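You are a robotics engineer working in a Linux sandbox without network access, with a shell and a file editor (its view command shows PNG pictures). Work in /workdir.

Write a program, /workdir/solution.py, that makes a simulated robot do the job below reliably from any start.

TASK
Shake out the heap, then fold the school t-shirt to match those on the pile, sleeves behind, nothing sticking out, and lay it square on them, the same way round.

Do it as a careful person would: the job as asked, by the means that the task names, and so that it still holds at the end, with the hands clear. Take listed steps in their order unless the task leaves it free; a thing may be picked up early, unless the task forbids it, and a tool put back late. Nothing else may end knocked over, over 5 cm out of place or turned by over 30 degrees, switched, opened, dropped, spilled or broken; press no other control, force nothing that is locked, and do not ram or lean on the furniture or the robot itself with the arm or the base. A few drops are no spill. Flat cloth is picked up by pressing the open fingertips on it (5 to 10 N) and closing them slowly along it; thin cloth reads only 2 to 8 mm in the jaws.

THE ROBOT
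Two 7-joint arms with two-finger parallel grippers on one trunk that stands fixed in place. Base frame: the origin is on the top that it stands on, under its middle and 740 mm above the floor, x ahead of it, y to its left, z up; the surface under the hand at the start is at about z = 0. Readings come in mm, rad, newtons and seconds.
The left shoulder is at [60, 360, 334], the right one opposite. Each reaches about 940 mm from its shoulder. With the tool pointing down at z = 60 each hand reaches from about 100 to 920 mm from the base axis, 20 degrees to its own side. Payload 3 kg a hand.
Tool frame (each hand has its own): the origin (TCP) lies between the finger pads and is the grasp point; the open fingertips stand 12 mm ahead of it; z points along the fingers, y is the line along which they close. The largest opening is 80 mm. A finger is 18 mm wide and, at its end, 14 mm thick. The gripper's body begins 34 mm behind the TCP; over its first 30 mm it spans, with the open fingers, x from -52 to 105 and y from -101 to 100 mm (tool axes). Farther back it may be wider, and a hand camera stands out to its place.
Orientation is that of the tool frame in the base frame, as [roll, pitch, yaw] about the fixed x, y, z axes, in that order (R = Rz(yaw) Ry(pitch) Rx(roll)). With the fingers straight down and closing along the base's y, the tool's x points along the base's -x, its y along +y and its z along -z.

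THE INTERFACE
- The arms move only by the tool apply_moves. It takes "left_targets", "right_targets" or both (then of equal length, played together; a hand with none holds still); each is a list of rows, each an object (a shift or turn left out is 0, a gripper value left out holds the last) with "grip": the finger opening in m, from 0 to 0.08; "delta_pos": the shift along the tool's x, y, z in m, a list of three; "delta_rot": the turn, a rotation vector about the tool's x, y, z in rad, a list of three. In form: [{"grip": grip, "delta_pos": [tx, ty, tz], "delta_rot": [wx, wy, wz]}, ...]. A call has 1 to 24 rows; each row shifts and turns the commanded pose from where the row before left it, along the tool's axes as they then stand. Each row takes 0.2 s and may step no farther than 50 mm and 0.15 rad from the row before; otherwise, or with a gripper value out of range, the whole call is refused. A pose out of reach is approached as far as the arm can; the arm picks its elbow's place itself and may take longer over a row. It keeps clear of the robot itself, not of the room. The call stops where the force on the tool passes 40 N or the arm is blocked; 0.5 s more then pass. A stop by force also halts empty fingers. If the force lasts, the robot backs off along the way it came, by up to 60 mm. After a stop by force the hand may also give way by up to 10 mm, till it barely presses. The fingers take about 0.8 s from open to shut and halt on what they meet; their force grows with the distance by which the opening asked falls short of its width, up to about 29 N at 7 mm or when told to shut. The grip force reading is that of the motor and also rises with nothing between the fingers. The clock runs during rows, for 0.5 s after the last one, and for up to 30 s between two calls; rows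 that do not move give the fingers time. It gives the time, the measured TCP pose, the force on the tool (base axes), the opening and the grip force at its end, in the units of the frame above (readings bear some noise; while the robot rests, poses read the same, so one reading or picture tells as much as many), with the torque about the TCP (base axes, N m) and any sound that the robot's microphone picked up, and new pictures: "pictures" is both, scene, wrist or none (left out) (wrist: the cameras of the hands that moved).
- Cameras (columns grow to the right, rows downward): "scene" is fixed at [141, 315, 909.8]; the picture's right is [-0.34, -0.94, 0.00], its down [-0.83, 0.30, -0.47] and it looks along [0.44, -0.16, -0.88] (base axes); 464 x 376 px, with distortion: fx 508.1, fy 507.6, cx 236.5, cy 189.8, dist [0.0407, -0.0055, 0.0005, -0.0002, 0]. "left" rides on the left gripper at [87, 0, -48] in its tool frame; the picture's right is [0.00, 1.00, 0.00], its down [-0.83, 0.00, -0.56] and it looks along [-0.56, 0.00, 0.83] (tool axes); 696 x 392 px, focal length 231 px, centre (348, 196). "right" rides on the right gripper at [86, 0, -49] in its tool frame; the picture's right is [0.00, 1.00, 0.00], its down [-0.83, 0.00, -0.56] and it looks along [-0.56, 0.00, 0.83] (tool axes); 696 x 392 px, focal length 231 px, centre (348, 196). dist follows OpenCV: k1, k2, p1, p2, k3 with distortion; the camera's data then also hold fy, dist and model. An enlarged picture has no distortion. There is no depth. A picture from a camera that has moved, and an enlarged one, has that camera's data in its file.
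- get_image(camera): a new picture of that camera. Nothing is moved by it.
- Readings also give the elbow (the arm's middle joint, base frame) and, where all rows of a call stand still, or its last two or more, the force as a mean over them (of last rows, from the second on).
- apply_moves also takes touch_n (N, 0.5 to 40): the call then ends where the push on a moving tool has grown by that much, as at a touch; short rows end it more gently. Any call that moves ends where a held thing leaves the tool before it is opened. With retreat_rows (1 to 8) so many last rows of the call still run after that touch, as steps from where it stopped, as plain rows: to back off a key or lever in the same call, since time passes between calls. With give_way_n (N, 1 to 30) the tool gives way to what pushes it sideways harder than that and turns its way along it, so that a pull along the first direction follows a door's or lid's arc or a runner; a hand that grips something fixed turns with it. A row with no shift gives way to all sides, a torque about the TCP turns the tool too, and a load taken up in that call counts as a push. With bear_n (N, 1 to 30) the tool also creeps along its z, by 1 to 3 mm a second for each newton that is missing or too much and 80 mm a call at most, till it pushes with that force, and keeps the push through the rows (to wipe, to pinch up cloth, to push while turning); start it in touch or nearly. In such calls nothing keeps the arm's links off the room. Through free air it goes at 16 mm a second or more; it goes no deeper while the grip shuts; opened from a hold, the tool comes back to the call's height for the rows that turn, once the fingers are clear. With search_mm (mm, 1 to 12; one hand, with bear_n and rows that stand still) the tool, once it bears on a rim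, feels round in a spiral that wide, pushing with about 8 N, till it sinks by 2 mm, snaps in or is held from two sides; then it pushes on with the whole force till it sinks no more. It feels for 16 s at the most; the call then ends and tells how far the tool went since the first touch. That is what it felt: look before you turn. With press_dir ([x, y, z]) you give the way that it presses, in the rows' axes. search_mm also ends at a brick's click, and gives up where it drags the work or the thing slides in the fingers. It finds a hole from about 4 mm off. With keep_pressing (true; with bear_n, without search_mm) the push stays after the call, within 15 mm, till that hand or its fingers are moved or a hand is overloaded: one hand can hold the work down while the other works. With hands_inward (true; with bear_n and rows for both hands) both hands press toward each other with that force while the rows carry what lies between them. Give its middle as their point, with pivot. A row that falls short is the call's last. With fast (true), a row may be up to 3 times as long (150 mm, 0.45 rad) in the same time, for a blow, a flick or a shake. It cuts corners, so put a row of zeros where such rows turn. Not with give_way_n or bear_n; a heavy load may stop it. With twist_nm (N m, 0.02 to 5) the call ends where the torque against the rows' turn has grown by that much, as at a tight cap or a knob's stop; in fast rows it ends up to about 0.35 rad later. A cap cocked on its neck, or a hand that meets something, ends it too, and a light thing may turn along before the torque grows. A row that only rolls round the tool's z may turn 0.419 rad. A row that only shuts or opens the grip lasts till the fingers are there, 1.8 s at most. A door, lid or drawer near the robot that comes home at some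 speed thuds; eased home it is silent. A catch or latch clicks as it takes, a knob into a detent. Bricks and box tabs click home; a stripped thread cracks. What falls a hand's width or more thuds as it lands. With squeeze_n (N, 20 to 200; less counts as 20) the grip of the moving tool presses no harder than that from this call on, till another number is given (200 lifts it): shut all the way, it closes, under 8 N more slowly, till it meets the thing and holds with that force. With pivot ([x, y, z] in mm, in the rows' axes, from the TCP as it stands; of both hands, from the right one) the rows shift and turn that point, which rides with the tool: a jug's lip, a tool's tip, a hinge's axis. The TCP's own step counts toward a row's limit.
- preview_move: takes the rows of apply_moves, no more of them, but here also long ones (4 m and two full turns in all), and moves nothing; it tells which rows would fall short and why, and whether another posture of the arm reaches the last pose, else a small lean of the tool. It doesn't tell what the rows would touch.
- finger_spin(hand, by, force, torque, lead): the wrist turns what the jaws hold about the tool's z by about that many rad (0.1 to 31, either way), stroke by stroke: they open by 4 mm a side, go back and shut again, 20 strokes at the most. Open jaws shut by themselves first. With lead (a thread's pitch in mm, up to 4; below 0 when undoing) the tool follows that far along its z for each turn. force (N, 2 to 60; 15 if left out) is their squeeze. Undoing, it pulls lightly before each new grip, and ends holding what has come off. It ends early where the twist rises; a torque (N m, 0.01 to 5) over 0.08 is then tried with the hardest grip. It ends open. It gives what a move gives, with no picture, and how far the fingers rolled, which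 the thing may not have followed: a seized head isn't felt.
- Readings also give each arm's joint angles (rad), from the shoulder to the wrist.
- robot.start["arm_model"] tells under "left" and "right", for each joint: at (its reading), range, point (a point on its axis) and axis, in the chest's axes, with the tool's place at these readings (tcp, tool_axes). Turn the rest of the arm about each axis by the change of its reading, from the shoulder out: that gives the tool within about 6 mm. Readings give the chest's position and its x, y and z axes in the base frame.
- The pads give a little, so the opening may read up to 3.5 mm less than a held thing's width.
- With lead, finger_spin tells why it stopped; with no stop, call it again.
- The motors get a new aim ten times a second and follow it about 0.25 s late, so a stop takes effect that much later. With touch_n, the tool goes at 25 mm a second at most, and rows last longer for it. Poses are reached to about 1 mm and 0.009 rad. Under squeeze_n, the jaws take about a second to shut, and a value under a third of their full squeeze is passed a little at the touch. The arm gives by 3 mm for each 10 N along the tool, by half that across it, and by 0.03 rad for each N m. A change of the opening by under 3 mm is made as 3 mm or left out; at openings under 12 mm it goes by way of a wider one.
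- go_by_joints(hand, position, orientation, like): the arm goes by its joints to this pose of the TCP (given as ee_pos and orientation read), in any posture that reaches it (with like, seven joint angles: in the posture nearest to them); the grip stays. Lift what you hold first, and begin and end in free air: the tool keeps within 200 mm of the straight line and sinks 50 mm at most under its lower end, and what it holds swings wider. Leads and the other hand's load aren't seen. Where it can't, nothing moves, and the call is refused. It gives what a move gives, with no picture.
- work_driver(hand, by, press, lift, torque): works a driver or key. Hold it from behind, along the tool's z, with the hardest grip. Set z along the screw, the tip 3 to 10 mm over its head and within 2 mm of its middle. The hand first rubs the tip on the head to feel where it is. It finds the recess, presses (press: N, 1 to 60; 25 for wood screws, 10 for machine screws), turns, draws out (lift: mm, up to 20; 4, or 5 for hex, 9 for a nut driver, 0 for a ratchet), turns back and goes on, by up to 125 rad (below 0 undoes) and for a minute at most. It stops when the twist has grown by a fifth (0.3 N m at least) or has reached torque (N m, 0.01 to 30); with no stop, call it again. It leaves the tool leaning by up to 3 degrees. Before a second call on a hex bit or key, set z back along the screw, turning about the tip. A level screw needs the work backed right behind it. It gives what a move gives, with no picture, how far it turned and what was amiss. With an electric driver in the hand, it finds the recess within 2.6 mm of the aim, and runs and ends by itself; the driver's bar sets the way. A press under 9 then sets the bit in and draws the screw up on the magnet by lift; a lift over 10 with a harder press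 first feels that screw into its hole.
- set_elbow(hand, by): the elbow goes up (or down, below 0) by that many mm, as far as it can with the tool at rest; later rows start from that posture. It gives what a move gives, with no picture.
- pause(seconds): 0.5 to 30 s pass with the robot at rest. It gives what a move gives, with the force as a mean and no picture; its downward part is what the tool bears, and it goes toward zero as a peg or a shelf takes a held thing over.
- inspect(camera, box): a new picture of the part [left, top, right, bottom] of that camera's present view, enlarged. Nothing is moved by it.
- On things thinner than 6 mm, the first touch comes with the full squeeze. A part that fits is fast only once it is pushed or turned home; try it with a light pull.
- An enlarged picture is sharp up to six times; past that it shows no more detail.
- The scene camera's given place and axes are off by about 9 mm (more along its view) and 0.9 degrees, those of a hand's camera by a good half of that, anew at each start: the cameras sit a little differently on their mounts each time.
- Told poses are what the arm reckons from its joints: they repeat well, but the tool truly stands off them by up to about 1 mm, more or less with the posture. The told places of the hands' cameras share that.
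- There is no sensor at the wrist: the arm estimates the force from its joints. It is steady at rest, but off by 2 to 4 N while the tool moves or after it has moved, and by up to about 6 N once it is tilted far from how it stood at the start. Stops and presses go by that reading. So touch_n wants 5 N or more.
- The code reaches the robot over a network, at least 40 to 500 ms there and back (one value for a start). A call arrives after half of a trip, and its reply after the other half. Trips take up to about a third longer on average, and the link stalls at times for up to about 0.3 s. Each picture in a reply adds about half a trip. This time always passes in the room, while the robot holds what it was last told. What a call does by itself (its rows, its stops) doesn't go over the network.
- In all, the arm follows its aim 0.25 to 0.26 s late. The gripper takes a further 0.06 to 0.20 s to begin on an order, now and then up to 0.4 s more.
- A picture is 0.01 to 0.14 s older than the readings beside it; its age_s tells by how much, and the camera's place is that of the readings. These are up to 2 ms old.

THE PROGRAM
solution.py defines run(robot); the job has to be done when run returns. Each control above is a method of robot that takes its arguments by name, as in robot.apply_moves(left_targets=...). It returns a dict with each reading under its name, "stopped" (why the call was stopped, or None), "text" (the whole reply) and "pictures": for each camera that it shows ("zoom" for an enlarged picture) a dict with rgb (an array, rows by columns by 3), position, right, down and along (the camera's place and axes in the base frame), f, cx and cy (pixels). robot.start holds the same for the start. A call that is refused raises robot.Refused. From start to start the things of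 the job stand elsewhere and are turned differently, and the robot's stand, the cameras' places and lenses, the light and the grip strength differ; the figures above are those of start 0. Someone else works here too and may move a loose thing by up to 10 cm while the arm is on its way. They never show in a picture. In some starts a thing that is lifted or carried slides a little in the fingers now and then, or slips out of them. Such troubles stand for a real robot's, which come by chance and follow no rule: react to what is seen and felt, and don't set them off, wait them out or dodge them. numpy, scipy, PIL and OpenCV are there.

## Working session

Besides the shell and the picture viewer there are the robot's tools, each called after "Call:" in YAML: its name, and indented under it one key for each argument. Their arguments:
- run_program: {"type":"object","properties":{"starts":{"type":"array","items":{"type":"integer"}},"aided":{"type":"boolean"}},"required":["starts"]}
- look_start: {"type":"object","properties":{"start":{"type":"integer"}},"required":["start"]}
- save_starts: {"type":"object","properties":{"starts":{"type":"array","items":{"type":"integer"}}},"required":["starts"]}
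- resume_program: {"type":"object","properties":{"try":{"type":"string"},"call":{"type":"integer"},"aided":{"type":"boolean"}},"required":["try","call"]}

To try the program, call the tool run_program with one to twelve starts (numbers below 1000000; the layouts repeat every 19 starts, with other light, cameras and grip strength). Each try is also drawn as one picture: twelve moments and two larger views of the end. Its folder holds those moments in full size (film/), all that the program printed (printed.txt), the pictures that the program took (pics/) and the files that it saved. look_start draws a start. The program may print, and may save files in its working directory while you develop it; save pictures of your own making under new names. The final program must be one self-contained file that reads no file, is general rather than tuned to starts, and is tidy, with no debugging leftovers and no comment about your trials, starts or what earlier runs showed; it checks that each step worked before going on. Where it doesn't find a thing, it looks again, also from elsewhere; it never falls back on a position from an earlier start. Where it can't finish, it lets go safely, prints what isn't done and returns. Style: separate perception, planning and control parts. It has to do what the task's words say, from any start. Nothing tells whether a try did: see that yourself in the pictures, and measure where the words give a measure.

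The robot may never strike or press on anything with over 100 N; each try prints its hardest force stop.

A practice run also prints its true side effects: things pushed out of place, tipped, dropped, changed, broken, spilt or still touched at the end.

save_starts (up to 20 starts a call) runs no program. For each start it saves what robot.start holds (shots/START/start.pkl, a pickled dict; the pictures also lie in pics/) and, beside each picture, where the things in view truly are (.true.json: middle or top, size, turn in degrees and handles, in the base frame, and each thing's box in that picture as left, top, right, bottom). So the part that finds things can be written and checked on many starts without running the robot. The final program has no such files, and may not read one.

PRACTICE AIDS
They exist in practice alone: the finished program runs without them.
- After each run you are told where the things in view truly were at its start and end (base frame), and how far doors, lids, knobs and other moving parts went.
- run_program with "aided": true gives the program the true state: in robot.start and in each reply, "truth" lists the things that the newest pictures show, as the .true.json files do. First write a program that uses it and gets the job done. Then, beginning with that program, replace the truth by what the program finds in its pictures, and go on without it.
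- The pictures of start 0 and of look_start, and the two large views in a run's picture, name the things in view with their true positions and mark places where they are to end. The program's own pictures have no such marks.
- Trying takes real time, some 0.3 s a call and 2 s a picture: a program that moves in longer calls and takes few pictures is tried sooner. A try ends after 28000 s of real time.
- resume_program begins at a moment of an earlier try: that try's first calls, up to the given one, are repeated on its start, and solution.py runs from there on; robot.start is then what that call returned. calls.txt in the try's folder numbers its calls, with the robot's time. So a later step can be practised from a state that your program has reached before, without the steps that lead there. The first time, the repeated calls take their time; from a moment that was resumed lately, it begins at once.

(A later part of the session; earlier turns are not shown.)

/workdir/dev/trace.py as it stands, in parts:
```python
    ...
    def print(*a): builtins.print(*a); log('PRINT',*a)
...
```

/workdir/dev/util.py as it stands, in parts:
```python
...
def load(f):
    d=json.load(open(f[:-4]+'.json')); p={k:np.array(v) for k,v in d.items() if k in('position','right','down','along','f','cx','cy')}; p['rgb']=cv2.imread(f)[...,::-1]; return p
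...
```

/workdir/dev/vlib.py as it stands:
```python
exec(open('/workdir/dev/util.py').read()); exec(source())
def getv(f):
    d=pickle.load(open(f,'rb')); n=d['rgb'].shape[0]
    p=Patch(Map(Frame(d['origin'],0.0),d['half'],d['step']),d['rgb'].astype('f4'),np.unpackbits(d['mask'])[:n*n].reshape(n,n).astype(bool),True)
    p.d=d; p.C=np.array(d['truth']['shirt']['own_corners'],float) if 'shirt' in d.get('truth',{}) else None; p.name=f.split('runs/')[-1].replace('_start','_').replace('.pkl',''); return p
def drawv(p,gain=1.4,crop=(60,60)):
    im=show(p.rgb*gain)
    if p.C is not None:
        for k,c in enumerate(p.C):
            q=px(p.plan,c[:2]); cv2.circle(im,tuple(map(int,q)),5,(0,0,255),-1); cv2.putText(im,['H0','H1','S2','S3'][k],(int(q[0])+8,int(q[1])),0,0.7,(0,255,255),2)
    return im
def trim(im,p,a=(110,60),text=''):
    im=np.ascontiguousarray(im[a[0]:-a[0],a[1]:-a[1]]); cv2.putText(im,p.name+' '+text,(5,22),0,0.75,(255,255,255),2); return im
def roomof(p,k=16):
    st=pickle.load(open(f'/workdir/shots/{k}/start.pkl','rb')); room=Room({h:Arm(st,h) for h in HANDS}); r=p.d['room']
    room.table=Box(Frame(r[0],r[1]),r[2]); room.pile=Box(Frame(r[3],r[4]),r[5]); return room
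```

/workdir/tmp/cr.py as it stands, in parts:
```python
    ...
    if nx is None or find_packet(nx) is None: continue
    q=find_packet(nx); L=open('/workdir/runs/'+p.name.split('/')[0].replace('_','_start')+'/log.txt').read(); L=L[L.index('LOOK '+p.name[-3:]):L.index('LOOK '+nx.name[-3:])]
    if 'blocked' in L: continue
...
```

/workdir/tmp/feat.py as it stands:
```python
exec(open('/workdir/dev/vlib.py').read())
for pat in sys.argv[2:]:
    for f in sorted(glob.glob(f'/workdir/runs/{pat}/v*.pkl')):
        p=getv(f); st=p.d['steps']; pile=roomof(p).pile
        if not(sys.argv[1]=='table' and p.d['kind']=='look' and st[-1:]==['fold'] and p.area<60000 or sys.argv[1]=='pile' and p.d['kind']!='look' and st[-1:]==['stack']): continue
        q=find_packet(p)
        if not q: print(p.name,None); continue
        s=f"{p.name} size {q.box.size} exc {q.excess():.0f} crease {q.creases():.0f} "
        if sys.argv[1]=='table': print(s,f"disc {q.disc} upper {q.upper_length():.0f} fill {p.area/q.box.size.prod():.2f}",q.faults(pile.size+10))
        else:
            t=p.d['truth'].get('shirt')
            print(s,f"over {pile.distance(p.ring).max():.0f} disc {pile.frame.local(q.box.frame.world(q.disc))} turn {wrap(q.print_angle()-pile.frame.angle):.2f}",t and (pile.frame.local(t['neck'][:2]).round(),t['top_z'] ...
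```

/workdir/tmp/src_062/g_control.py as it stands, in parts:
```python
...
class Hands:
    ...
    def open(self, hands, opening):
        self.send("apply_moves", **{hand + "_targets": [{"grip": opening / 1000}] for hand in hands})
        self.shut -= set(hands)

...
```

Call:
run_program:
  starts: [138,139,140,141,142,143,145,146,147,148,149,150]
  aided: true

```text
start 138: the program ran to its end; ended at 285 s after 136 calls; force stops 0; side effects: none; picture: runs/062_start138/film.png
truly, at the start (base frame, mm): blue school t-shirt middle [471.0, 402.0, 32.0], its own corners (two of the hem, then the upper outer ends) [[399.0, 368.0, 1.0], [463.0, 402.0, 1.0], [553.0, 328.0, 1.0], [391.0, 453.0, 1.0]], the middle of its top edge [557.0, 412.0, 5.0], 20% lying open; dial middle [800.0, -90.0, 208.0], turned to 0.0 degrees (shut 0.0, open 355.0); kitchen timer middle [800.0, -90.0, 177.0], turned 0.0 degrees
truly, at the end (base frame, mm): blue school t-shirt middle [333.0, -383.0, 64.0], its own corners (two of the hem, then the upper outer ends) [[432.0, -340.0, 60.0], [398.0, -436.0, 64.0], [352.0, -470.0, 57.0], [358.0, -319.0, 58.0]], the middle of its top edge [437.0, -402.0, 51.0], 29% lying open; folded school t-shirt middle [342.0, -382.0, 39.0], turned -94.0 degrees
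truly, parts that move: dial turns from 0 (shut) to 355 (open) degrees: 0 at the start, 0 to 0 on the way, 0 at the end; gadget drawer slides from 0 (shut) to 390 (open) mm: 0 at the start, 0 to 0 on the way, 0 at the end; tub drawer slides from 0 (shut) to 390 (open) mm: 0 at the start, 0 to 0 on the way, 0 at the end
Done: the shirt lies folded on the pile.

start 139: the program ran to its end; ended at 397 s after 159 calls; force stops 0; side effects: none; picture: runs/062_start139/film.png
truly, at the start (base frame, mm): blue school t-shirt middle [551.0, 421.0, 32.0], its own corners (two of the hem, then the upper outer ends) [[474.0, 437.0, 1.0], [546.0, 426.0, 1.0], [574.0, 313.0, 1.0], [518.0, 509.0, 1.0]], the middle of its top edge [627.0, 378.0, 5.0], 21% lying open; dial middle [800.0, -90.0, 208.0], turned to 0.0 degrees (shut 0.0, open 355.0); kitchen timer middle [800.0, -90.0, 177.0], turned 0.0 degrees
truly, at the end (base frame, mm): blue school t-shirt middle [330.0, -400.0, 64.0], its own corners (two of the hem, then the upper outer ends) [[408.0, -373.0, 57.0], [401.0, -413.0, 71.0], [356.0, -405.0, 55.0], [358.0, -358.0, 59.0]], the middle of its top edge [431.0, -384.0, 51.0], 28% lying open; folded school t-shirt middle [353.0, -395.0, 39.0], turned -77.0 degrees
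truly, parts that move: dial turns from 0 (shut) to 355 (open) degrees: 0 at the start, 0 to 0 on the way, 0 at the end; gadget drawer slides from 0 (shut) to 390 (open) mm: 0 at the start, 0 to 0 on the way, 0 at the end
Done: the shirt lies folded on the pile.

start 140: the program ran to its end; ended at 268 s after 123 calls; force stops 0; side effects: none; picture: runs/062_start140/film.png
truly, at the start (base frame, mm): blue school t-shirt middle [474.0, 451.0, 32.0], its own corners (two of the hem, then the upper outer ends) [[396.0, 439.0, 1.0], [467.0, 454.0, 1.0], [533.0, 358.0, 1.0], [412.0, 523.0, 1.0]], the middle of its top edge [560.0, 437.0, 5.0], 20% lying open; dial middle [750.0, -40.0, 208.0], turned to 0.0 degrees (shut 0.0, open 355.0); kitchen timer middle [750.0, -40.0, 177.0], turned 0.0 degrees; empty can middle [920.0, 0.0, 219.0], turned 0.0 degrees; kitchen scale middle [780.0, -300.0, 169.0], turned 0.0 degrees
truly, at the end (base frame, mm): blue school t-shirt middle [291.0, -327.0, 63.0], its own corners (two of the hem, then the upper outer ends) [[384.0, -264.0, 58.0], [369.0, -359.0, 59.0], [313.0, -390.0, 58.0], [268.0, -254.0, 59.0]], the middle of its top edge [395.0, -316.0, 51.0], 28% lying open
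truly, parts that move: dial turns from 0 (shut) to 355 (open) degrees: 0 at the start, 0 to 0 on the way, 0 at the end; kitchen scale tare button slides from 0 (shut) to 2 (open) mm: -0 at the start, -0 to -0 on the way, -0 at the end; gadget drawer slides from 0 (shut) to 390 (open) mm: 0 at the start, 0 to 0 on the way, 0 at the end; tub drawer slides from 0 (shut) to 390 (open) mm: 0 at the start, 0 to 0 on the way, 0 at the end
Done: the shirt lies folded on the pile.

start 141: the program ran to its end; ended at 367 s after 146 calls; force stops 0; side effects: none; picture: runs/062_start141/film.png
truly, at the start (base frame, mm): blue school t-shirt middle [502.0, 271.0, 32.0], its own corners (two of the hem, then the upper outer ends) [[423.0, 277.0, 1.0], [496.0, 275.0, 1.0], [538.0, 166.0, 1.0], [459.0, 354.0, 1.0]], the middle of its top edge [582.0, 237.0, 5.0], 21% lying open; dial middle [750.0, -190.0, 208.0], turned to 0.0 degrees (shut 0.0, open 355.0); kitchen timer middle [750.0, -190.0, 177.0], turned 0.0 degrees; empty can middle [920.0, -150.0, 219.0], turned 0.0 degrees
truly, at the end (base frame, mm): blue school t-shirt middle [283.0, -486.0, 64.0], its own corners (two of the hem, then the upper outer ends) [[357.0, -419.0, 65.0], [373.0, -500.0, 69.0], [305.0, -512.0, 64.0], [206.0, -424.0, 56.0]], the middle of its top edge [360.0, -432.0, 52.0], 27% lying open; folded school t-shirt middle [306.0, -486.0, 39.0], turned -64.0 degrees; folded school t-shirt middle [303.0, -486.0, 18.0], turned -67.0 degrees; laundry board middle [302.0, -485.0, 4.0], turned -65.0 degrees
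truly, parts that move: dial turns from 0 (shut) to 355 (open) degrees: 0 at the start, 0 to 0 on the way, 0 at the end; gadget drawer slides from 0 (shut) to 390 (open) mm: 0 at the start, 0 to 0 on the way, 0 at the end; tub drawer slides from 0 (shut) to 390 (open) mm: 0 at the start, 0 to 0 on the way, 0 at the end
Beginning anew: off the pile's middle

start 142: the program ran to its end; ended at 334 s after 155 calls; force stops 0; side effects: none; picture: runs/062_start142/film.png
truly, at the start (base frame, mm): blue school t-shirt middle [543.0, 379.0, 32.0], its own corners (two of the hem, then the upper outer ends) [[465.0, 365.0, 1.0], [536.0, 381.0, 1.0], [603.0, 286.0, 1.0], [480.0, 449.0, 1.0]], the middle of its top edge [629.0, 366.0, 5.0], 21% lying open; dial middle [800.0, -90.0, 208.0], turned to 0.0 degrees (shut 0.0, open 355.0); kitchen timer middle [800.0, -90.0, 177.0], turned 0.0 degrees
truly, at the end (base frame, mm): blue school t-shirt middle [321.0, -366.0, 63.0], its own corners (two of the hem, then the upper outer ends) [[409.0, -328.0, 66.0], [392.0, -405.0, 60.0], [350.0, -403.0, 58.0], [322.0, -345.0, 72.0]], the middle of its top edge [434.0, -375.0, 51.0], 28% lying open; folded school t-shirt middle [337.0, -365.0, 39.0], turned -91.0 degrees
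truly, parts that move: dial turns from 0 (shut) to 355 (open) degrees: 0 at the start, 0 to 0 on the way, 0 at the end; gadget drawer slides from 0 (shut) to 390 (open) mm: 0 at the start, 0 to 0 on the way, 0 at the end
Done: the shirt lies folded on the pile.

start 143: the program ran to its end; ended at 360 s after 153 calls; force stops 0; side effects: none; picture: runs/062_start143/film.png
truly, at the start (base frame, mm): blue school t-shirt middle [490.0, 439.0, 32.0], its own corners (two of the hem, then the upper outer ends) [[414.0, 462.0, 1.0], [485.0, 444.0, 1.0], [502.0, 329.0, 1.0], [465.0, 530.0, 1.0]], the middle of its top edge [561.0, 388.0, 5.0], 21% lying open; dial middle [800.0, -40.0, 208.0], turned to 0.0 degrees (shut 0.0, open 355.0); kitchen timer middle [800.0, -40.0, 177.0], turned 0.0 degrees; empty can middle [970.0, 0.0, 219.0], turned 0.0 degrees; kitchen scale middle [830.0, -300.0, 169.0], turned 0.0 degrees
truly, at the end (base frame, mm): blue school t-shirt middle [303.0, -323.0, 63.0], its own corners (two of the hem, then the upper outer ends) [[409.0, -280.0, 64.0], [414.0, -361.0, 59.0], [284.0, -389.0, 59.0], [246.0, -249.0, 59.0]], the middle of its top edge [409.0, -341.0, 59.0], 27% lying open
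truly, parts that move: dial turns from 0 (shut) to 355 (open) degrees: 0 at the start, 0 to 0 on the way, 0 at the end; gadget drawer slides from 0 (shut) to 390 (open) mm: 0 at the start, 0 to 0 on the way, 0 at the end; tub drawer slides from 0 (shut) to 390 (open) mm: 0 at the start, 0 to 0 on the way, 0 at the end
Done: the shirt lies folded on the pile.

start 145: the program ran to its end; ended at 250 s after 118 calls; force stops 0; side effects: none; picture: runs/062_start145/film.png
truly, at the start (base frame, mm): blue school t-shirt middle [495.0, 309.0, 32.0], its own corners (two of the hem, then the upper outer ends) [[416.0, 304.0, 1.0], [488.0, 313.0, 1.0], [545.0, 211.0, 1.0], [439.0, 385.0, 1.0]], the middle of its top edge [579.0, 287.0, 5.0], 20% lying open; dial middle [750.0, -190.0, 208.0], turned to 0.0 degrees (shut 0.0, open 355.0); kitchen timer middle [750.0, -190.0, 177.0], turned 0.0 degrees; empty can middle [920.0, -150.0, 219.0], turned 0.0 degrees
truly, at the end (base frame, mm): blue school t-shirt middle [279.0, -494.0, 64.0], its own corners (two of the hem, then the upper outer ends) [[371.0, -442.0, 68.0], [346.0, -551.0, 68.0], [292.0, -529.0, 57.0], [266.0, -409.0, 59.0]], the middle of its top edge [380.0, -519.0, 51.0], 28% lying open; folded school t-shirt middle [302.0, -493.0, 39.0], turned -99.0 degrees; folded school t-shirt middle [300.0, -494.0, 18.0], turned -102.0 degrees; laundry board middle [300.0, -489.0, 4.0], turned -101.0 degrees
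truly, parts that move: dial turns from 0 (shut) to 355 (open) degrees: 0 at the start, 0 to 0 on the way, 0 at the end; gadget drawer slides from 0 (shut) to 390 (open) mm: 0 at the start, 0 to 0 on the way, 0 at the end; tub drawer slides from 0 (shut) to 390 (open) mm: 0 at the start, 0 to 0 on the way, 0 at the end
Beginning anew: creased

start 146: the program ran to its end; ended at 300 s after 129 calls; force stops 0; side effects: none; picture: runs/062_start146/film.png
truly, at the start (base frame, mm): blue school t-shirt middle [479.0, 456.0, 32.0], its own corners (two of the hem, then the upper outer ends) [[400.0, 466.0, 1.0], [473.0, 461.0, 1.0], [510.0, 351.0, 1.0], [438.0, 542.0, 1.0]], the middle of its top edge [557.0, 419.0, 5.0], 20% lying open; dial middle [750.0, -40.0, 208.0], turned to 0.0 degrees (shut 0.0, open 355.0); kitchen timer middle [750.0, -40.0, 177.0], turned 0.0 degrees; empty can middle [920.0, 0.0, 219.0], turned 0.0 degrees
truly, at the end (base frame, mm): blue school t-shirt middle [288.0, -347.0, 64.0], its own corners (two of the hem, then the upper outer ends) [[396.0, -318.0, 63.0], [347.0, -379.0, 63.0], [288.0, -439.0, 66.0], [289.0, -372.0, 62.0]], the middle of its top edge [391.0, -368.0, 52.0], 26% lying open
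truly, parts that move: dial turns from 0 (shut) to 355 (open) degrees: 0 at the start, 0 to 0 on the way, 0 at the end; kitchen scale tare button slides from 0 (shut) to 2 (open) mm: -0 at the start, -0 to -0 on the way, -0 at the end; gadget drawer slides from 0 (shut) to 390 (open) mm: 0 at the start, 0 to 0 on the way, 0 at the end; tub drawer slides from 0 (shut) to 390 (open) mm: 0 at the start, 0 to 0 on the way, 0 at the end
Done: the shirt lies folded on the pile.

start 147: the program ran to its end; ended at 304 s after 130 calls; force stops 0; side effects: none; picture: runs/062_start147/film.png
truly, at the start (base frame, mm): blue school t-shirt middle [554.0, 362.0, 32.0], its own corners (two of the hem, then the upper outer ends) [[475.0, 361.0, 1.0], [548.0, 366.0, 1.0], [599.0, 261.0, 1.0], [503.0, 442.0, 1.0]], the middle of its top edge [637.0, 336.0, 5.0], 21% lying open; dial middle [800.0, -140.0, 208.0], turned to 0.0 degrees (shut 0.0, open 355.0); kitchen timer middle [800.0, -140.0, 177.0], turned 0.0 degrees
truly, at the end (base frame, mm): blue school t-shirt middle [308.0, -430.0, 64.0], its own corners (two of the hem, then the upper outer ends) [[424.0, -448.0, 61.0], [360.0, -502.0, 61.0], [315.0, -464.0, 67.0], [292.0, -342.0, 66.0]], the middle of its top edge [400.0, -491.0, 72.0], 27% lying open; folded school t-shirt middle [318.0, -439.0, 39.0], turned -119.0 degrees; folded school t-shirt middle [316.0, -430.0, 18.0], turned -122.0 degrees; laundry board middle [317.0, -435.0, 4.0], turned -120.0 degrees
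truly, parts that move: dial turns from 0 (shut) to 355 (open) degrees: 0 at the start, 0 to 0 on the way, 0 at the end; gadget drawer slides from 0 (shut) to 390 (open) mm: 0 at the start, 0 to 0 on the way, 0 at the end
Beginning anew: creased

start 148: the program ran to its end; ended at 423 s after 184 calls; force stops 0; side effects: none; picture: runs/062_start148/film.png
truly, at the start (base frame, mm): blue school t-shirt middle [494.0, 278.0, 32.0], its own corners (two of the hem, then the upper outer ends) [[416.0, 291.0, 1.0], [488.0, 283.0, 1.0], [521.0, 171.0, 1.0], [457.0, 365.0, 1.0]], the middle of its top edge [571.0, 238.0, 5.0], 20% lying open; dial middle [750.0, -190.0, 208.0], turned to 0.0 degrees (shut 0.0, open 355.0); kitchen timer middle [750.0, -190.0, 177.0], turned 0.0 degrees; empty can middle [920.0, -150.0, 219.0], turned 0.0 degrees
truly, at the end (base frame, mm): blue school t-shirt middle [466.0, -13.0, 6.0], its own corners (two of the hem, then the upper outer ends) [[557.0, 226.0, 1.0], [415.0, 42.0, 19.0], [562.0, -272.0, 5.0], [276.0, 104.0, 9.0]], the middle of its top edge [357.0, -138.0, 2.0], 67% lying open; folded school t-shirt middle [307.0, -518.0, 39.0], turned -80.0 degrees; folded school t-shirt middle [307.0, -508.0, 18.0], turned -83.0 degrees; laundry board middle [304.0, -515.0, 4.0], turned -81.0 degrees
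truly, parts that move: dial turns from 0 (shut) to 355 (open) degrees: 0 at the start, 0 to 0 on the way, 0 at the end; kitchen scale tare button slides from 0 (shut) to 2 (open) mm: -0 at the start, -0 to -0 on the way, -0 at the end; gadget drawer slides from 0 (shut) to 390 (open) mm: 0 at the start, 0 to 0 on the way, 0 at the end; tub drawer slides from 0 (shut) to 390 (open) mm: 0 at the start, 0 to 0 on the way, 0 at the end
Beginning anew: too wide or too narrow
Not done: the shirt is not folded and on the pile

start 149: the program ran to its end; ended at 345 s after 153 calls; force stops 0; side effects: none; picture: runs/062_start149/film.png
truly, at the start (base frame, mm): blue school t-shirt middle [557.0, 304.0, 32.0], its own corners (two of the hem, then the upper outer ends) [[478.0, 316.0, 1.0], [551.0, 309.0, 1.0], [585.0, 198.0, 1.0], [519.0, 391.0, 1.0]], the middle of its top edge [634.0, 265.0, 5.0], 21% lying open; dial middle [800.0, -140.0, 208.0], turned to 0.0 degrees (shut 0.0, open 355.0); kitchen timer middle [800.0, -140.0, 177.0], turned 0.0 degrees
truly, at the end (base frame, mm): blue school t-shirt middle [301.0, -455.0, 63.0], its own corners (two of the hem, then the upper outer ends) [[394.0, -434.0, 63.0], [382.0, -514.0, 59.0], [317.0, -432.0, 73.0], [333.0, -399.0, 59.0]], the middle of its top edge [406.0, -461.0, 51.0], 28% lying open; folded school t-shirt middle [315.0, -460.0, 39.0], turned -97.0 degrees; folded school t-shirt middle [313.0, -463.0, 18.0], turned -100.0 degrees; laundry board middle [313.0, -457.0, 4.0], turned -99.0 degrees
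truly, parts that move: dial turns from 0 (shut) to 355 (open) degrees: 0 at the start, 0 to 0 on the way, 0 at the end; gadget drawer slides from 0 (shut) to 390 (open) mm: 0 at the start, 0 to 0 on the way, 0 at the end
Done: the shirt lies folded on the pile.

start 150: the program ran to its end; ended at 441 s after 188 calls; force stops 0; side effects: none; picture: runs/062_start150/film.png
truly, at the start (base frame, mm): blue school t-shirt middle [490.0, 254.0, 32.0], its own corners (two of the hem, then the upper outer ends) [[416.0, 283.0, 1.0], [485.0, 260.0, 1.0], [493.0, 144.0, 1.0], [472.0, 347.0, 1.0]], the middle of its top edge [556.0, 198.0, 5.0], 20% lying open; dial middle [750.0, -190.0, 208.0], turned to 0.0 degrees (shut 0.0, open 355.0); kitchen timer middle [750.0, -190.0, 177.0], turned 0.0 degrees; empty can middle [920.0, -150.0, 219.0], turned 0.0 degrees
truly, at the end (base frame, mm): blue school t-shirt middle [260.0, -524.0, 65.0], its own corners (two of the hem, then the upper outer ends) [[353.0, -494.0, 62.0], [319.0, -557.0, 69.0], [260.0, -558.0, 65.0], [262.0, -503.0, 55.0]], the middle of its top edge [344.0, -534.0, 51.0], 26% lying open; folded school t-shirt middle [266.0, -524.0, 39.0], turned -98.0 degrees; folded school t-shirt middle [264.0, -527.0, 18.0], turned -100.0 degrees; laundry board middle [263.0, -520.0, 4.0], turned -99.0 degrees
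truly, parts that move: dial turns from 0 (shut) to 355 (open) degrees: 0 at the start, 0 to 0 on the way, 0 at the end; gadget drawer slides from 0 (shut) to 390 (open) mm: 0 at the start, 0 to 0 on the way, 0 at the end; tub drawer slides from 0 (shut) to 390 (open) mm: 0 at the start, 0 to 0 on the way, 0 at the end
Done: the shirt lies folded on the pile.
```

```bash
cd /workdir; grep -H SPREAD runs/062_*/log.txt | sed 's/runs\/062_start//;s/\/log.txt//'; python tmp/feat.py pile '062_*'; python tmp/feat.py table '062_*'; python tmp/sq2.py 0.6 '062_*'; cat tmp/sq2.py
```

```text
138:SPREAD 6.0 RELEASE (35, 30)
139:SPREAD 6.0 RELEASE (50, 42)
140:SPREAD 6.0 RELEASE (50, 42)
141:SPREAD 2.0 RELEASE (50, 42)
142:SPREAD 2.0 RELEASE (50, 42)
143:SPREAD 2.0 RELEASE (50, 42)
145:SPREAD 6.0 RELEASE (50, 42)
146:SPREAD 6.0 RELEASE (35, 30)
147:SPREAD 2.0 RELEASE (35, 30)
148:SPREAD 6.0 RELEASE (35, 30)
149:SPREAD 2.0 RELEASE (35, 30)
150:SPREAD 2.0 RELEASE (35, 30)
062_138/v09 size [212.8 201.9] exc 4 crease 126  over 18 disc [-0.6 -3.3] turn -0.03 (array([ 98., -13.]), 88.0) []
062_139/v12 size [219.4 201.6] exc 7 crease 158  over 20 disc [-14.2   9.4] turn -0.15 (array([81., -4.]), 86.0) []
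062_140/v09 size [213.9 192.6] exc 5 crease 211  over 13 disc [-10.4  -5.4] turn 0.03 (array([90., -6.]), 85.0) []
062_141/v11 size [218.5 196.3] exc 5 crease 281  over 15 disc [-13.6  17.8] turn -0.00 (array([76., 28.]), 85.0) ["off the pile's middle"]
062_142/v11 size [222.1 190.8] exc 3 crease 469  over 12 disc [-11.   -1.7] turn -0.14 (array([99., -9.]), 90.0) []
062_143/v11 size [214.2 190.1] exc 2 crease 13  over 10 disc [-19.5  -9.2] turn 0.08 (array([ 91., -15.]), 85.0) []
062_145/v08 size [220.6 200.8] exc 6 crease 576  over 18 disc [ -6.  -11.6] turn 0.08 (array([ 81., -12.]), 91.0) ['creased']
062_146/v09 size [208.2 186.6] exc 3 crease 93  over 10 disc [-10.7  -4.1] turn 0.06 (array([94., -0.]), 87.0) []
062_147/v09 size [208.1 198.7] exc 7 crease 658  over 18 disc [-15.4  -4.1] turn 0.05 (array([98., -9.]), 97.0) ['creased']
062_149/v11 size [215.2 191.3] exc 8 crease 302  over 14 disc [-13.4   5.1] turn 0.00 (array([92., 11.]), 86.0) []
062_150/v14 size [208.8 195.6] exc 6 crease 203  over 18 disc [10.  -3.7] turn -0.10 (array([79.,  1.]), 94.0) []
062_138/v07 size [217.7 198.3] exc 3 crease 48  disc [-5.2  1.7] upper 220 fill 0.96 []
062_139/v10 size [221.5 194.5] exc 3 crease 4  disc [-5.4  9.9] upper 221 fill 0.97 []
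062_140/v07 size [219.5 187.7] exc 4 crease 282  disc [-9.6 -2.3] upper 216 fill 0.97 []
062_141/v09 size [216.7 192.2] exc 6 crease 74  disc [-9.5 13.6] upper 215 fill 0.96 []
062_142/v09 size [221.4 190. ] exc 3 crease 302  disc [-9.   0.9] upper 218 fill 0.97 []
062_143/v09 size [210.7 187.7] exc 2 crease 197  disc [-17.   -2.8] upper 204 fill 0.96 []
062_145/v06 size [228.6 198.8] exc 6 crease 60  disc [-2.9 -6.3] upper 227 fill 0.94 []
062_146/v07 size [210.9 178.6] exc 3 crease 10  disc [-9.8  1.7] upper 212 fill 0.98 []
062_147/v07 size [203.8 197.3] exc 5 crease 232  disc [-17.6  -9.7] upper 200 fill 0.93 []
062_148/v07 size [227.8 208.6] exc 6 crease 385  disc [ 0.9 -3. ] upper 231 fill 0.95 ['too wide or too narrow']
062_149/v09 size [217.6 191.2] exc 6 crease 74  disc [-11.3   2.9] upper 214 fill 0.97 []
062_150/v12 size [227.  190.2] exc 6 crease 175  disc [-3.6 -0.4] upper 226 fill 0.95 []
# rows of: strip, packet, pile
exec(open('/workdir/dev/vlib.py').read())
ims=[]
for pat in sys.argv[2:]:
  for d in sorted(glob.glob(f'/workdir/runs/{pat}')):
    vs=[getv(f) for f in sorted(glob.glob(d+'/v*.pkl'))]
    for i in [i for i,p in enumerate(vs) if p.d['kind']=='look' and p.d['steps'][-3:]==['flat','fold','fold']]:
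        row=[vs[i]]+[p for p in vs[i+1:i+2] if p.d['kind']=='look']+[p for p in vs[i+2:i+4] if p.d['kind']!='look' and p.d['steps'][-1]=='stack'][:1]
        for j,p in enumerate(row):
            im=show(p.rgb*1.25); n=im.shape[0]//2; w=150
            im=np.ascontiguousarray(im[n-230:n+230,n-130:n+130] if j==0 else cv2.resize(im[n-153:n+153,n-140:n+140],(420,460))); cv2.putText(im,p.name[4:],(4,18),0,0.65,(0,0,0),2); row[j]=im
        im=np.concatenate(row,1); ims.append(np.pad(im,((0,0),(0,1100-im.shape[1]),(0,0))))
sheet(ims,3,float(sys.argv[1]))
```

View /workdir/tmp/m.png

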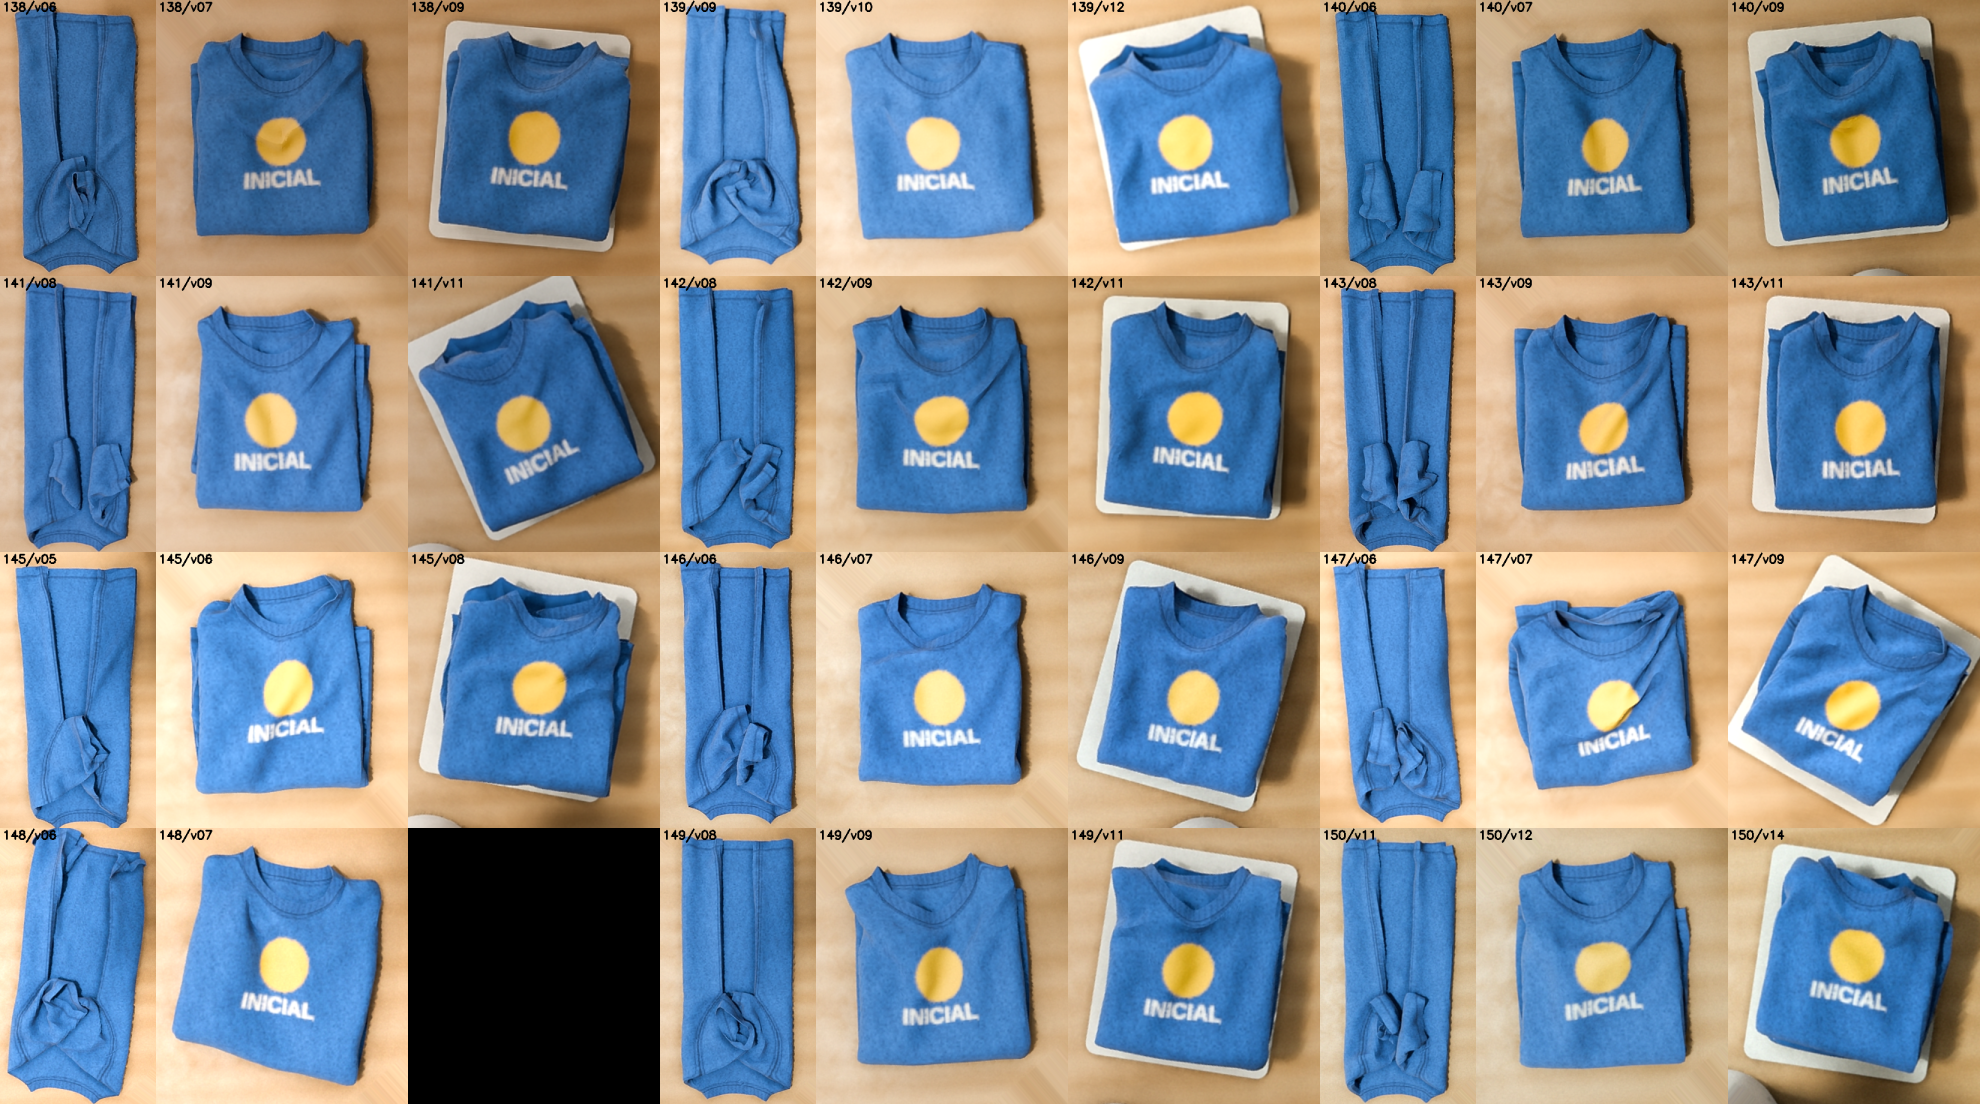

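```bash
cd /workdir; bash tmp/sm.sh 062 'SPREAD|HANGING|LAID|ONPILE|PRINT' | cut -c1-200; cat tmp/sm.sh; python - <<'EOF'
import pickle
d=pickle.load(open('/workdir/runs/062_start138/v09.pkl','rb'))
for k,v in d['truth'].items(): print(k,v)
EOF
```

```text
== 138  |   shake ends shoulders fold fold fold fold stack 
SPREAD 6.0 RELEASE (35, 30)
   HANGING H0[-96  54 258] H1[-102  -52  250] S2[-108  -83  207] S3[-93  60 197] N[-89  -2 239] C[-110    0  185] top 280.0
   LAID H0[36 50 98] H1[ 27 -52  88] S2[ 15 -89  55] S3[15 64 56] N[44 -6 79] C[-16   0  68] top 120.0
   ONPILE H0[89 48 60] H1[ 62 -50  64] S2[ 18 -87  57] S3[14 64 58] N[ 98 -13  51] C[-7 -1 64] top 88.0
   LAID H0[89 48 60] H1[ 62 -50  64] S2[ 18 -87  57] S3[14 64 58] N[ 98 -13  51] C[-7 -1 64] top 88.0
PRINT Done: the shirt lies folded on the pile.
== 139  |   shake ends hem shoulders hem shoulders fold fold fold fold stack 
SPREAD 6.0 RELEASE (50, 42)
   HANGING H0[-95  18 237] H1[-101  -26  244] S2[-100   -2  193] S3[-109   42  212] N[-86   2 226] C[-114    8  178] top 261.0
   LAID H0[25 17 83] H1[ 19 -28  91] S2[ 3 -7 55] S3[15 39 57] N[36  1 74] C[-28   5  68] top 110.0
   ONPILE H0[61 12 57] H1[ 45 -26  71] S2[ 3 -8 55] S3[16 38 59] N[81 -4 51] C[-21   3  64] top 86.0
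   LAID H0[61 12 57] H1[ 45 -26  71] S2[ 3 -8 55] S3[16 38 59] N[81 -4 51] C[-21   3  64] top 86.0
PRINT Done: the shirt lies folded on the pile.
== 140  |   shake ends shoulders fold fold fold fold stack 
SPREAD 6.0 RELEASE (50, 42)
   HANGING H0[-83  54 255] H1[-100  -47  249] S2[-112  -71  199] S3[-105   64  160] N[-87  -2 249] C[-113   -7  184] top 280.0
   LAID H0[49 52 90] H1[ 28 -47  83] S2[  0 -70  58] S3[-29  70  58] N[46 -5 90] C[-22  -6  67] top 115.0
   ONPILE H0[85 47 58] H1[ 59 -46  59] S2[  0 -70  58] S3[-29  70  59] N[90 -6 51] C[-15  -5  63] top 85.0
   LAID H0[85 47 58] H1[ 59 -46  59] S2[  0 -70  58] S3[-29  70  59] N[90 -6 51] C[-15  -5  63] top 85.0
PRINT Done: the shirt lies folded on the pile.
== 141  |   shake ends hem hem shoulders fold fold fold fold stack 
SPREAD 2.0 RELEASE (50, 42)
   HANGING H0[-93  48 251] H1[-97 -43 256] S2[-115  -15  191] S3[-126  105  144] N[-91  29 241] C[-118   15  186] top 275.0
   LAID H0[40 48 85] H1[ 40 -42  87] S2[ -8 -20  63] S3[-59 102  57] N[51 31 77] C[-22  12  67] top 106.0
   ONPILE H0[79 41 65] H1[ 58 -39  69] S2[ -8 -20  64] S3[-59 102  56] N[76 28 52] C[-17  13  64] top 85.0
PRINT Beginning anew: off the pile's middle
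== 142  |   shake ends hem hem shoulders fold fold fold fold stack 
SPREAD 2.0 RELEASE (50, 42)
   HANGING H0[-93  51 256] H1[-104  -36  246] S2[-111  -32  206] S3[-127   21  194] N[-82  -1 239] C[-114    1  184] top 283.0
   LAID H0[36 45 93] H1[ 25 -36  84] S2[ 15 -38  55] S3[-15  21  72] N[49 -7 79] C[-22  -1  68] top 124.0
   ONPILE H0[73 38 66] H1[ 57 -39  60] S2[ 15 -38  58] S3[-14  19  72] N[99 -9 51] C[-15  -2  63] top 90.0
   LAID H0[73 38 66] H1[ 57 -39  60] S2[ 15 -38  58] S3[-14  19  72] N[99 -9 51] C[-15  -2  63] top 90.0
PRINT Done: the shirt lies folded on the pile.
== 143  |   shake ends hem hem shoulders fold fold fold fold stack 
SPREAD 2.0 RELEASE (50, 42)
   HANGING H0[-89  42 269] H1[-69 -54 256] S2[-106  -67  157] S3[-114   63  111] N[-78 -21 273] C[-107   -5  174] top 289.0
   LAID H0[55 40 94] H1[ 69 -51  90] S2[-31 -70  59] S3[-77  67  59] N[ 59 -18 101] C[-19  -4  65] top 116.0
   ONPILE H0[87 46 64] H1[ 97 -35  59] S2[-31 -70  59] S3[-77  67  59] N[ 91 -15  59] C[-16  -3  63] top 85.0
   LAID H0[87 46 64] H1[ 97 -35  59] S2[-31 -70  59] S3[-77  67  59] N[ 91 -15  59] C[-16  -3  63] top 85.0
PRINT Done: the shirt lies folded on the pile.
== 145  |   shake shoulders fold fold fold fold stack 
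SPREAD 6.0 RELEASE (50, 42)
   HANGING H0[-95  62 246] H1[-109  -52  255] S2[-106  -37  195] S3[-124   76  151] N[-90 -16 227] C[-119   -2  183] top 268.0
   LAID H0[23 62 87] H1[ 18 -49  95] S2[ -4 -37  56] S3[-49  77  57] N[ 39 -15  71] C[-28  -4  68] top 110.0
   ONPILE H0[60 62 68] H1[ 53 -49  68] S2[ -4 -36  57] S3[-49  78  59] N[ 81 -12  51] C[-22  -4  64] top 91.0
PRINT Beginning anew: creased
== 146  |   shake ends shoulders fold fold fold fold stack 
SPREAD 6.0 RELEASE (35, 30)
   HANGING H0[-63  58 252] H1[-81 -25 243] S2[-99 -93 213] S3[-88 -32 186] N[-71  -1 240] C[-93  -9 183] top 278.0
   LAID H0[55 55 93] H1[ 30 -26  79] S2[  3 -92  62] S3[ -4 -30  61] N[45 -3 81] C[-18  -7  67] top 117.0
   ONPILE H0[87 50 63] H1[ 55 -22  63] S2[ 12 -94  66] S3[ -3 -29  62] N[94  0 52] C[-11  -5  64] top 87.0
   LAID H0[87 50 63] H1[ 55 -22  63] S2[ 12 -94  66] S3[ -3 -29  62] N[94  0 52] C[-11  -5  64] top 87.0
PRINT Done: the shirt lies folded on the pile.
== 147  |   shake ends shoulders fold fold fold fold stack 
SPREAD 2.0 RELEASE (35, 30)
   HANGING H0[-69  53 255] H1[-89 -37 245] S2[-98 -31 195] S3[-127   64  122] N[-85 -10 279] C[-105   -2  175] top 295.0
   LAID H0[70 51 90] H1[ 56 -37  75] S2[ 11 -26  66] S3[-68  70  66] N[ 40 -12 105] C[-15   0  66] top 120.0
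   ONPILE H0[98 41 61] H1[ 68 -38  61] S2[ 10 -26  67] S3[-69  70  66] N[98 -9 72] C[-12   0  64] top 97.0
PRINT Beginning anew: creased
== 148  |   shake ends shoulders fold fold fold shake shake ends hem shake 
SPREAD 6.0 RELEASE (35, 30)
PRINT Beginning anew: too wide or too narrow
PRINT Not done: the shirt is not folded and on the pile
== 149  |   shake ends hem hem shoulders fold fold fold fold stack 
SPREAD 2.0 RELEASE (35, 30)
   HANGING H0[-85  41 260] H1[-97 -40 259] S2[-121   31  206] S3[-107   59  203] N[-81  12 256] C[-109    5  183] top 280.0
   LAID H0[41 37 95] H1[ 34 -40  87] S2[-2 29 70] S3[11 63 56] N[49 10 90] C[-19   2  66] top 110.0
   ONPILE H0[76 36 63] H1[ 75 -45  59] S2[ 0 28 73] S3[11 63 59] N[92 11 51] C[-13   3  63] top 86.0
   LAID H0[76 36 63] H1[ 75 -45  59] S2[ 0 28 73] S3[11 63 59] N[92 11 51] C[-13   3  63] top 86.0
PRINT Done: the shirt lies folded on the pile.
== 150  |   shake ends shoulders fold sleeves shoulders hem shoulders fold fold fold fold stack 
SPREAD 2.0 RELEASE (35, 30)
   HANGING H0[-84  53 256] H1[-84 -21 244] S2[-111  -28  193] S3[-94  29 182] N[-70   9 224] C[-104    3  188] top 267.0
   LAID H0[18 47 93] H1[ 27 -22  88] S2[ -5 -34  60] S3[-6 19 55] N[45  8 74] C[-19   0  68] top 113.0
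   ONPILE H0[83 42 62] H1[ 58 -25  69] S2[ -1 -34  65] S3[-6 21 55] N[79  1 51] C[-5  0 65] top 94.0
   LAID H0[83 42 62] H1[ 58 -25  69] S2[ -1 -34  65] S3[-6 21 55] N[79  1 51] C[-5  0 65] top 94.0
PRINT Done: the shirt lies folded on the pile.
R=$1; for d in runs/${R}_start*; do echo "== ${d##*start} $(grep VAR\  $d/log.txt) | $(grep "^LOOK" $d/log.txt | sed "s/.*t=\([0-9]*\) after \['*\([a-z]*\).*/\2/" | tr '\n' ' ')"; grep -E "${2:-PACKET|HANGING|LAID|OPENED|ONPILE|PRINT|SWEEP}" $d/log.txt | awk '!/PACKET/ || !/-1[234]\.[0-9] +[012]\.[0-9]\] fill 0.9[5-7] (\[\]|False)/' | cut -c1-170; done
shirt {'name': 'blue school t-shirt', 'centre': [333.0, -383.0, 64.0], 'corners': [[424.0, -489.0, 65.0], [443.0, -308.0, 70.0], [245.0, -280.0, 66.0], [227.0, -464.0, 67.0]], 'top_z': 88.0, 'own_corners': [[432.0, -340.0, 60.0], [398.0, -436.0, 64.0], [352.0, -470.0, 57.0], [358.0, -319.0, 58.0]], 'lies_open': 0.29, 'neck': [437.0, -402.0, 51.0]}
dial {'name': 'dial', 'centre': [800.0, -90.0, 208.0], 'moves': 'turns', 'axis': [0.0, 0.0, -1.0], 'pivot': [800.0, -90.0, 199.0], 'now': 0.0, 'shut_open': [0.0, 355.0]}
kitchen timer {'name': 'kitchen timer', 'centre': [800.0, -90.0, 177.0], 'size': [62.0, 62.0, 34.0], 'yaw': 0.0, 'tilt': 0, 'foot_top_z': [160.0, 195.0]}
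folded school t-shirt top {'name': 'folded school t-shirt', 'centre': [342.0, -382.0, 39.0], 'size': [189.0, 229.0, 21.0], 'yaw': -94.0, 'tilt': 0, 'foot_top_z': [29.0, 50.0]}
folded school t-shirt low {'name': 'folded school t-shirt', 'centre': [340.0, -383.0, 18.0], 'size': [189.0, 229.0, 21.0], 'yaw': -96.0, 'tilt': 0, 'foot_top_z': [6.0, 30.0]}
laundry board {'name': 'laundry board', 'centre': [340.0, -379.0, 4.0], 'size': [230.0, 270.0, 8.0], 'yaw': -95.0, 'tilt': 0, 'foot_top_z': [0.0, 8.0]}
kitchen scale {'name': 'kitchen scale', 'centre': [830.0, -350.0, 169.0], 'size': [170.0, 220.0, 18.0], 'yaw': 0.0, 'tilt': 0, 'foot_top_z': [160.0, 178.0]}
gadget drawer {'name': 'gadget drawer', 'centre': [960.0, -195.0, -4.0], 'handles': [[960.0, 29.0, 60.0]], 'moves': 'slides', 'axis': [0.0, 1.0, 0.0], 'now': 0.0, 'shut_open': [0.0, 390.0]}
empty can {'name': 'empty can', 'centre': [970.0, -50.0, 219.0], 'size': [66.0, 66.0, 118.0], 'yaw': 0.0, 'tilt': 0, 'foot_top_z': [160.0, 278.0]}
tub drawer {'name': 'tub drawer', 'centre': [960.0, -191.0, -245.0], 'handles': [[960.0, 29.0, -135.0]], 'moves': 'slides', 'axis': [0.0, 1.0, 0.0], 'now': 0.0, 'shut_open': [0.0, 390.0]}
```

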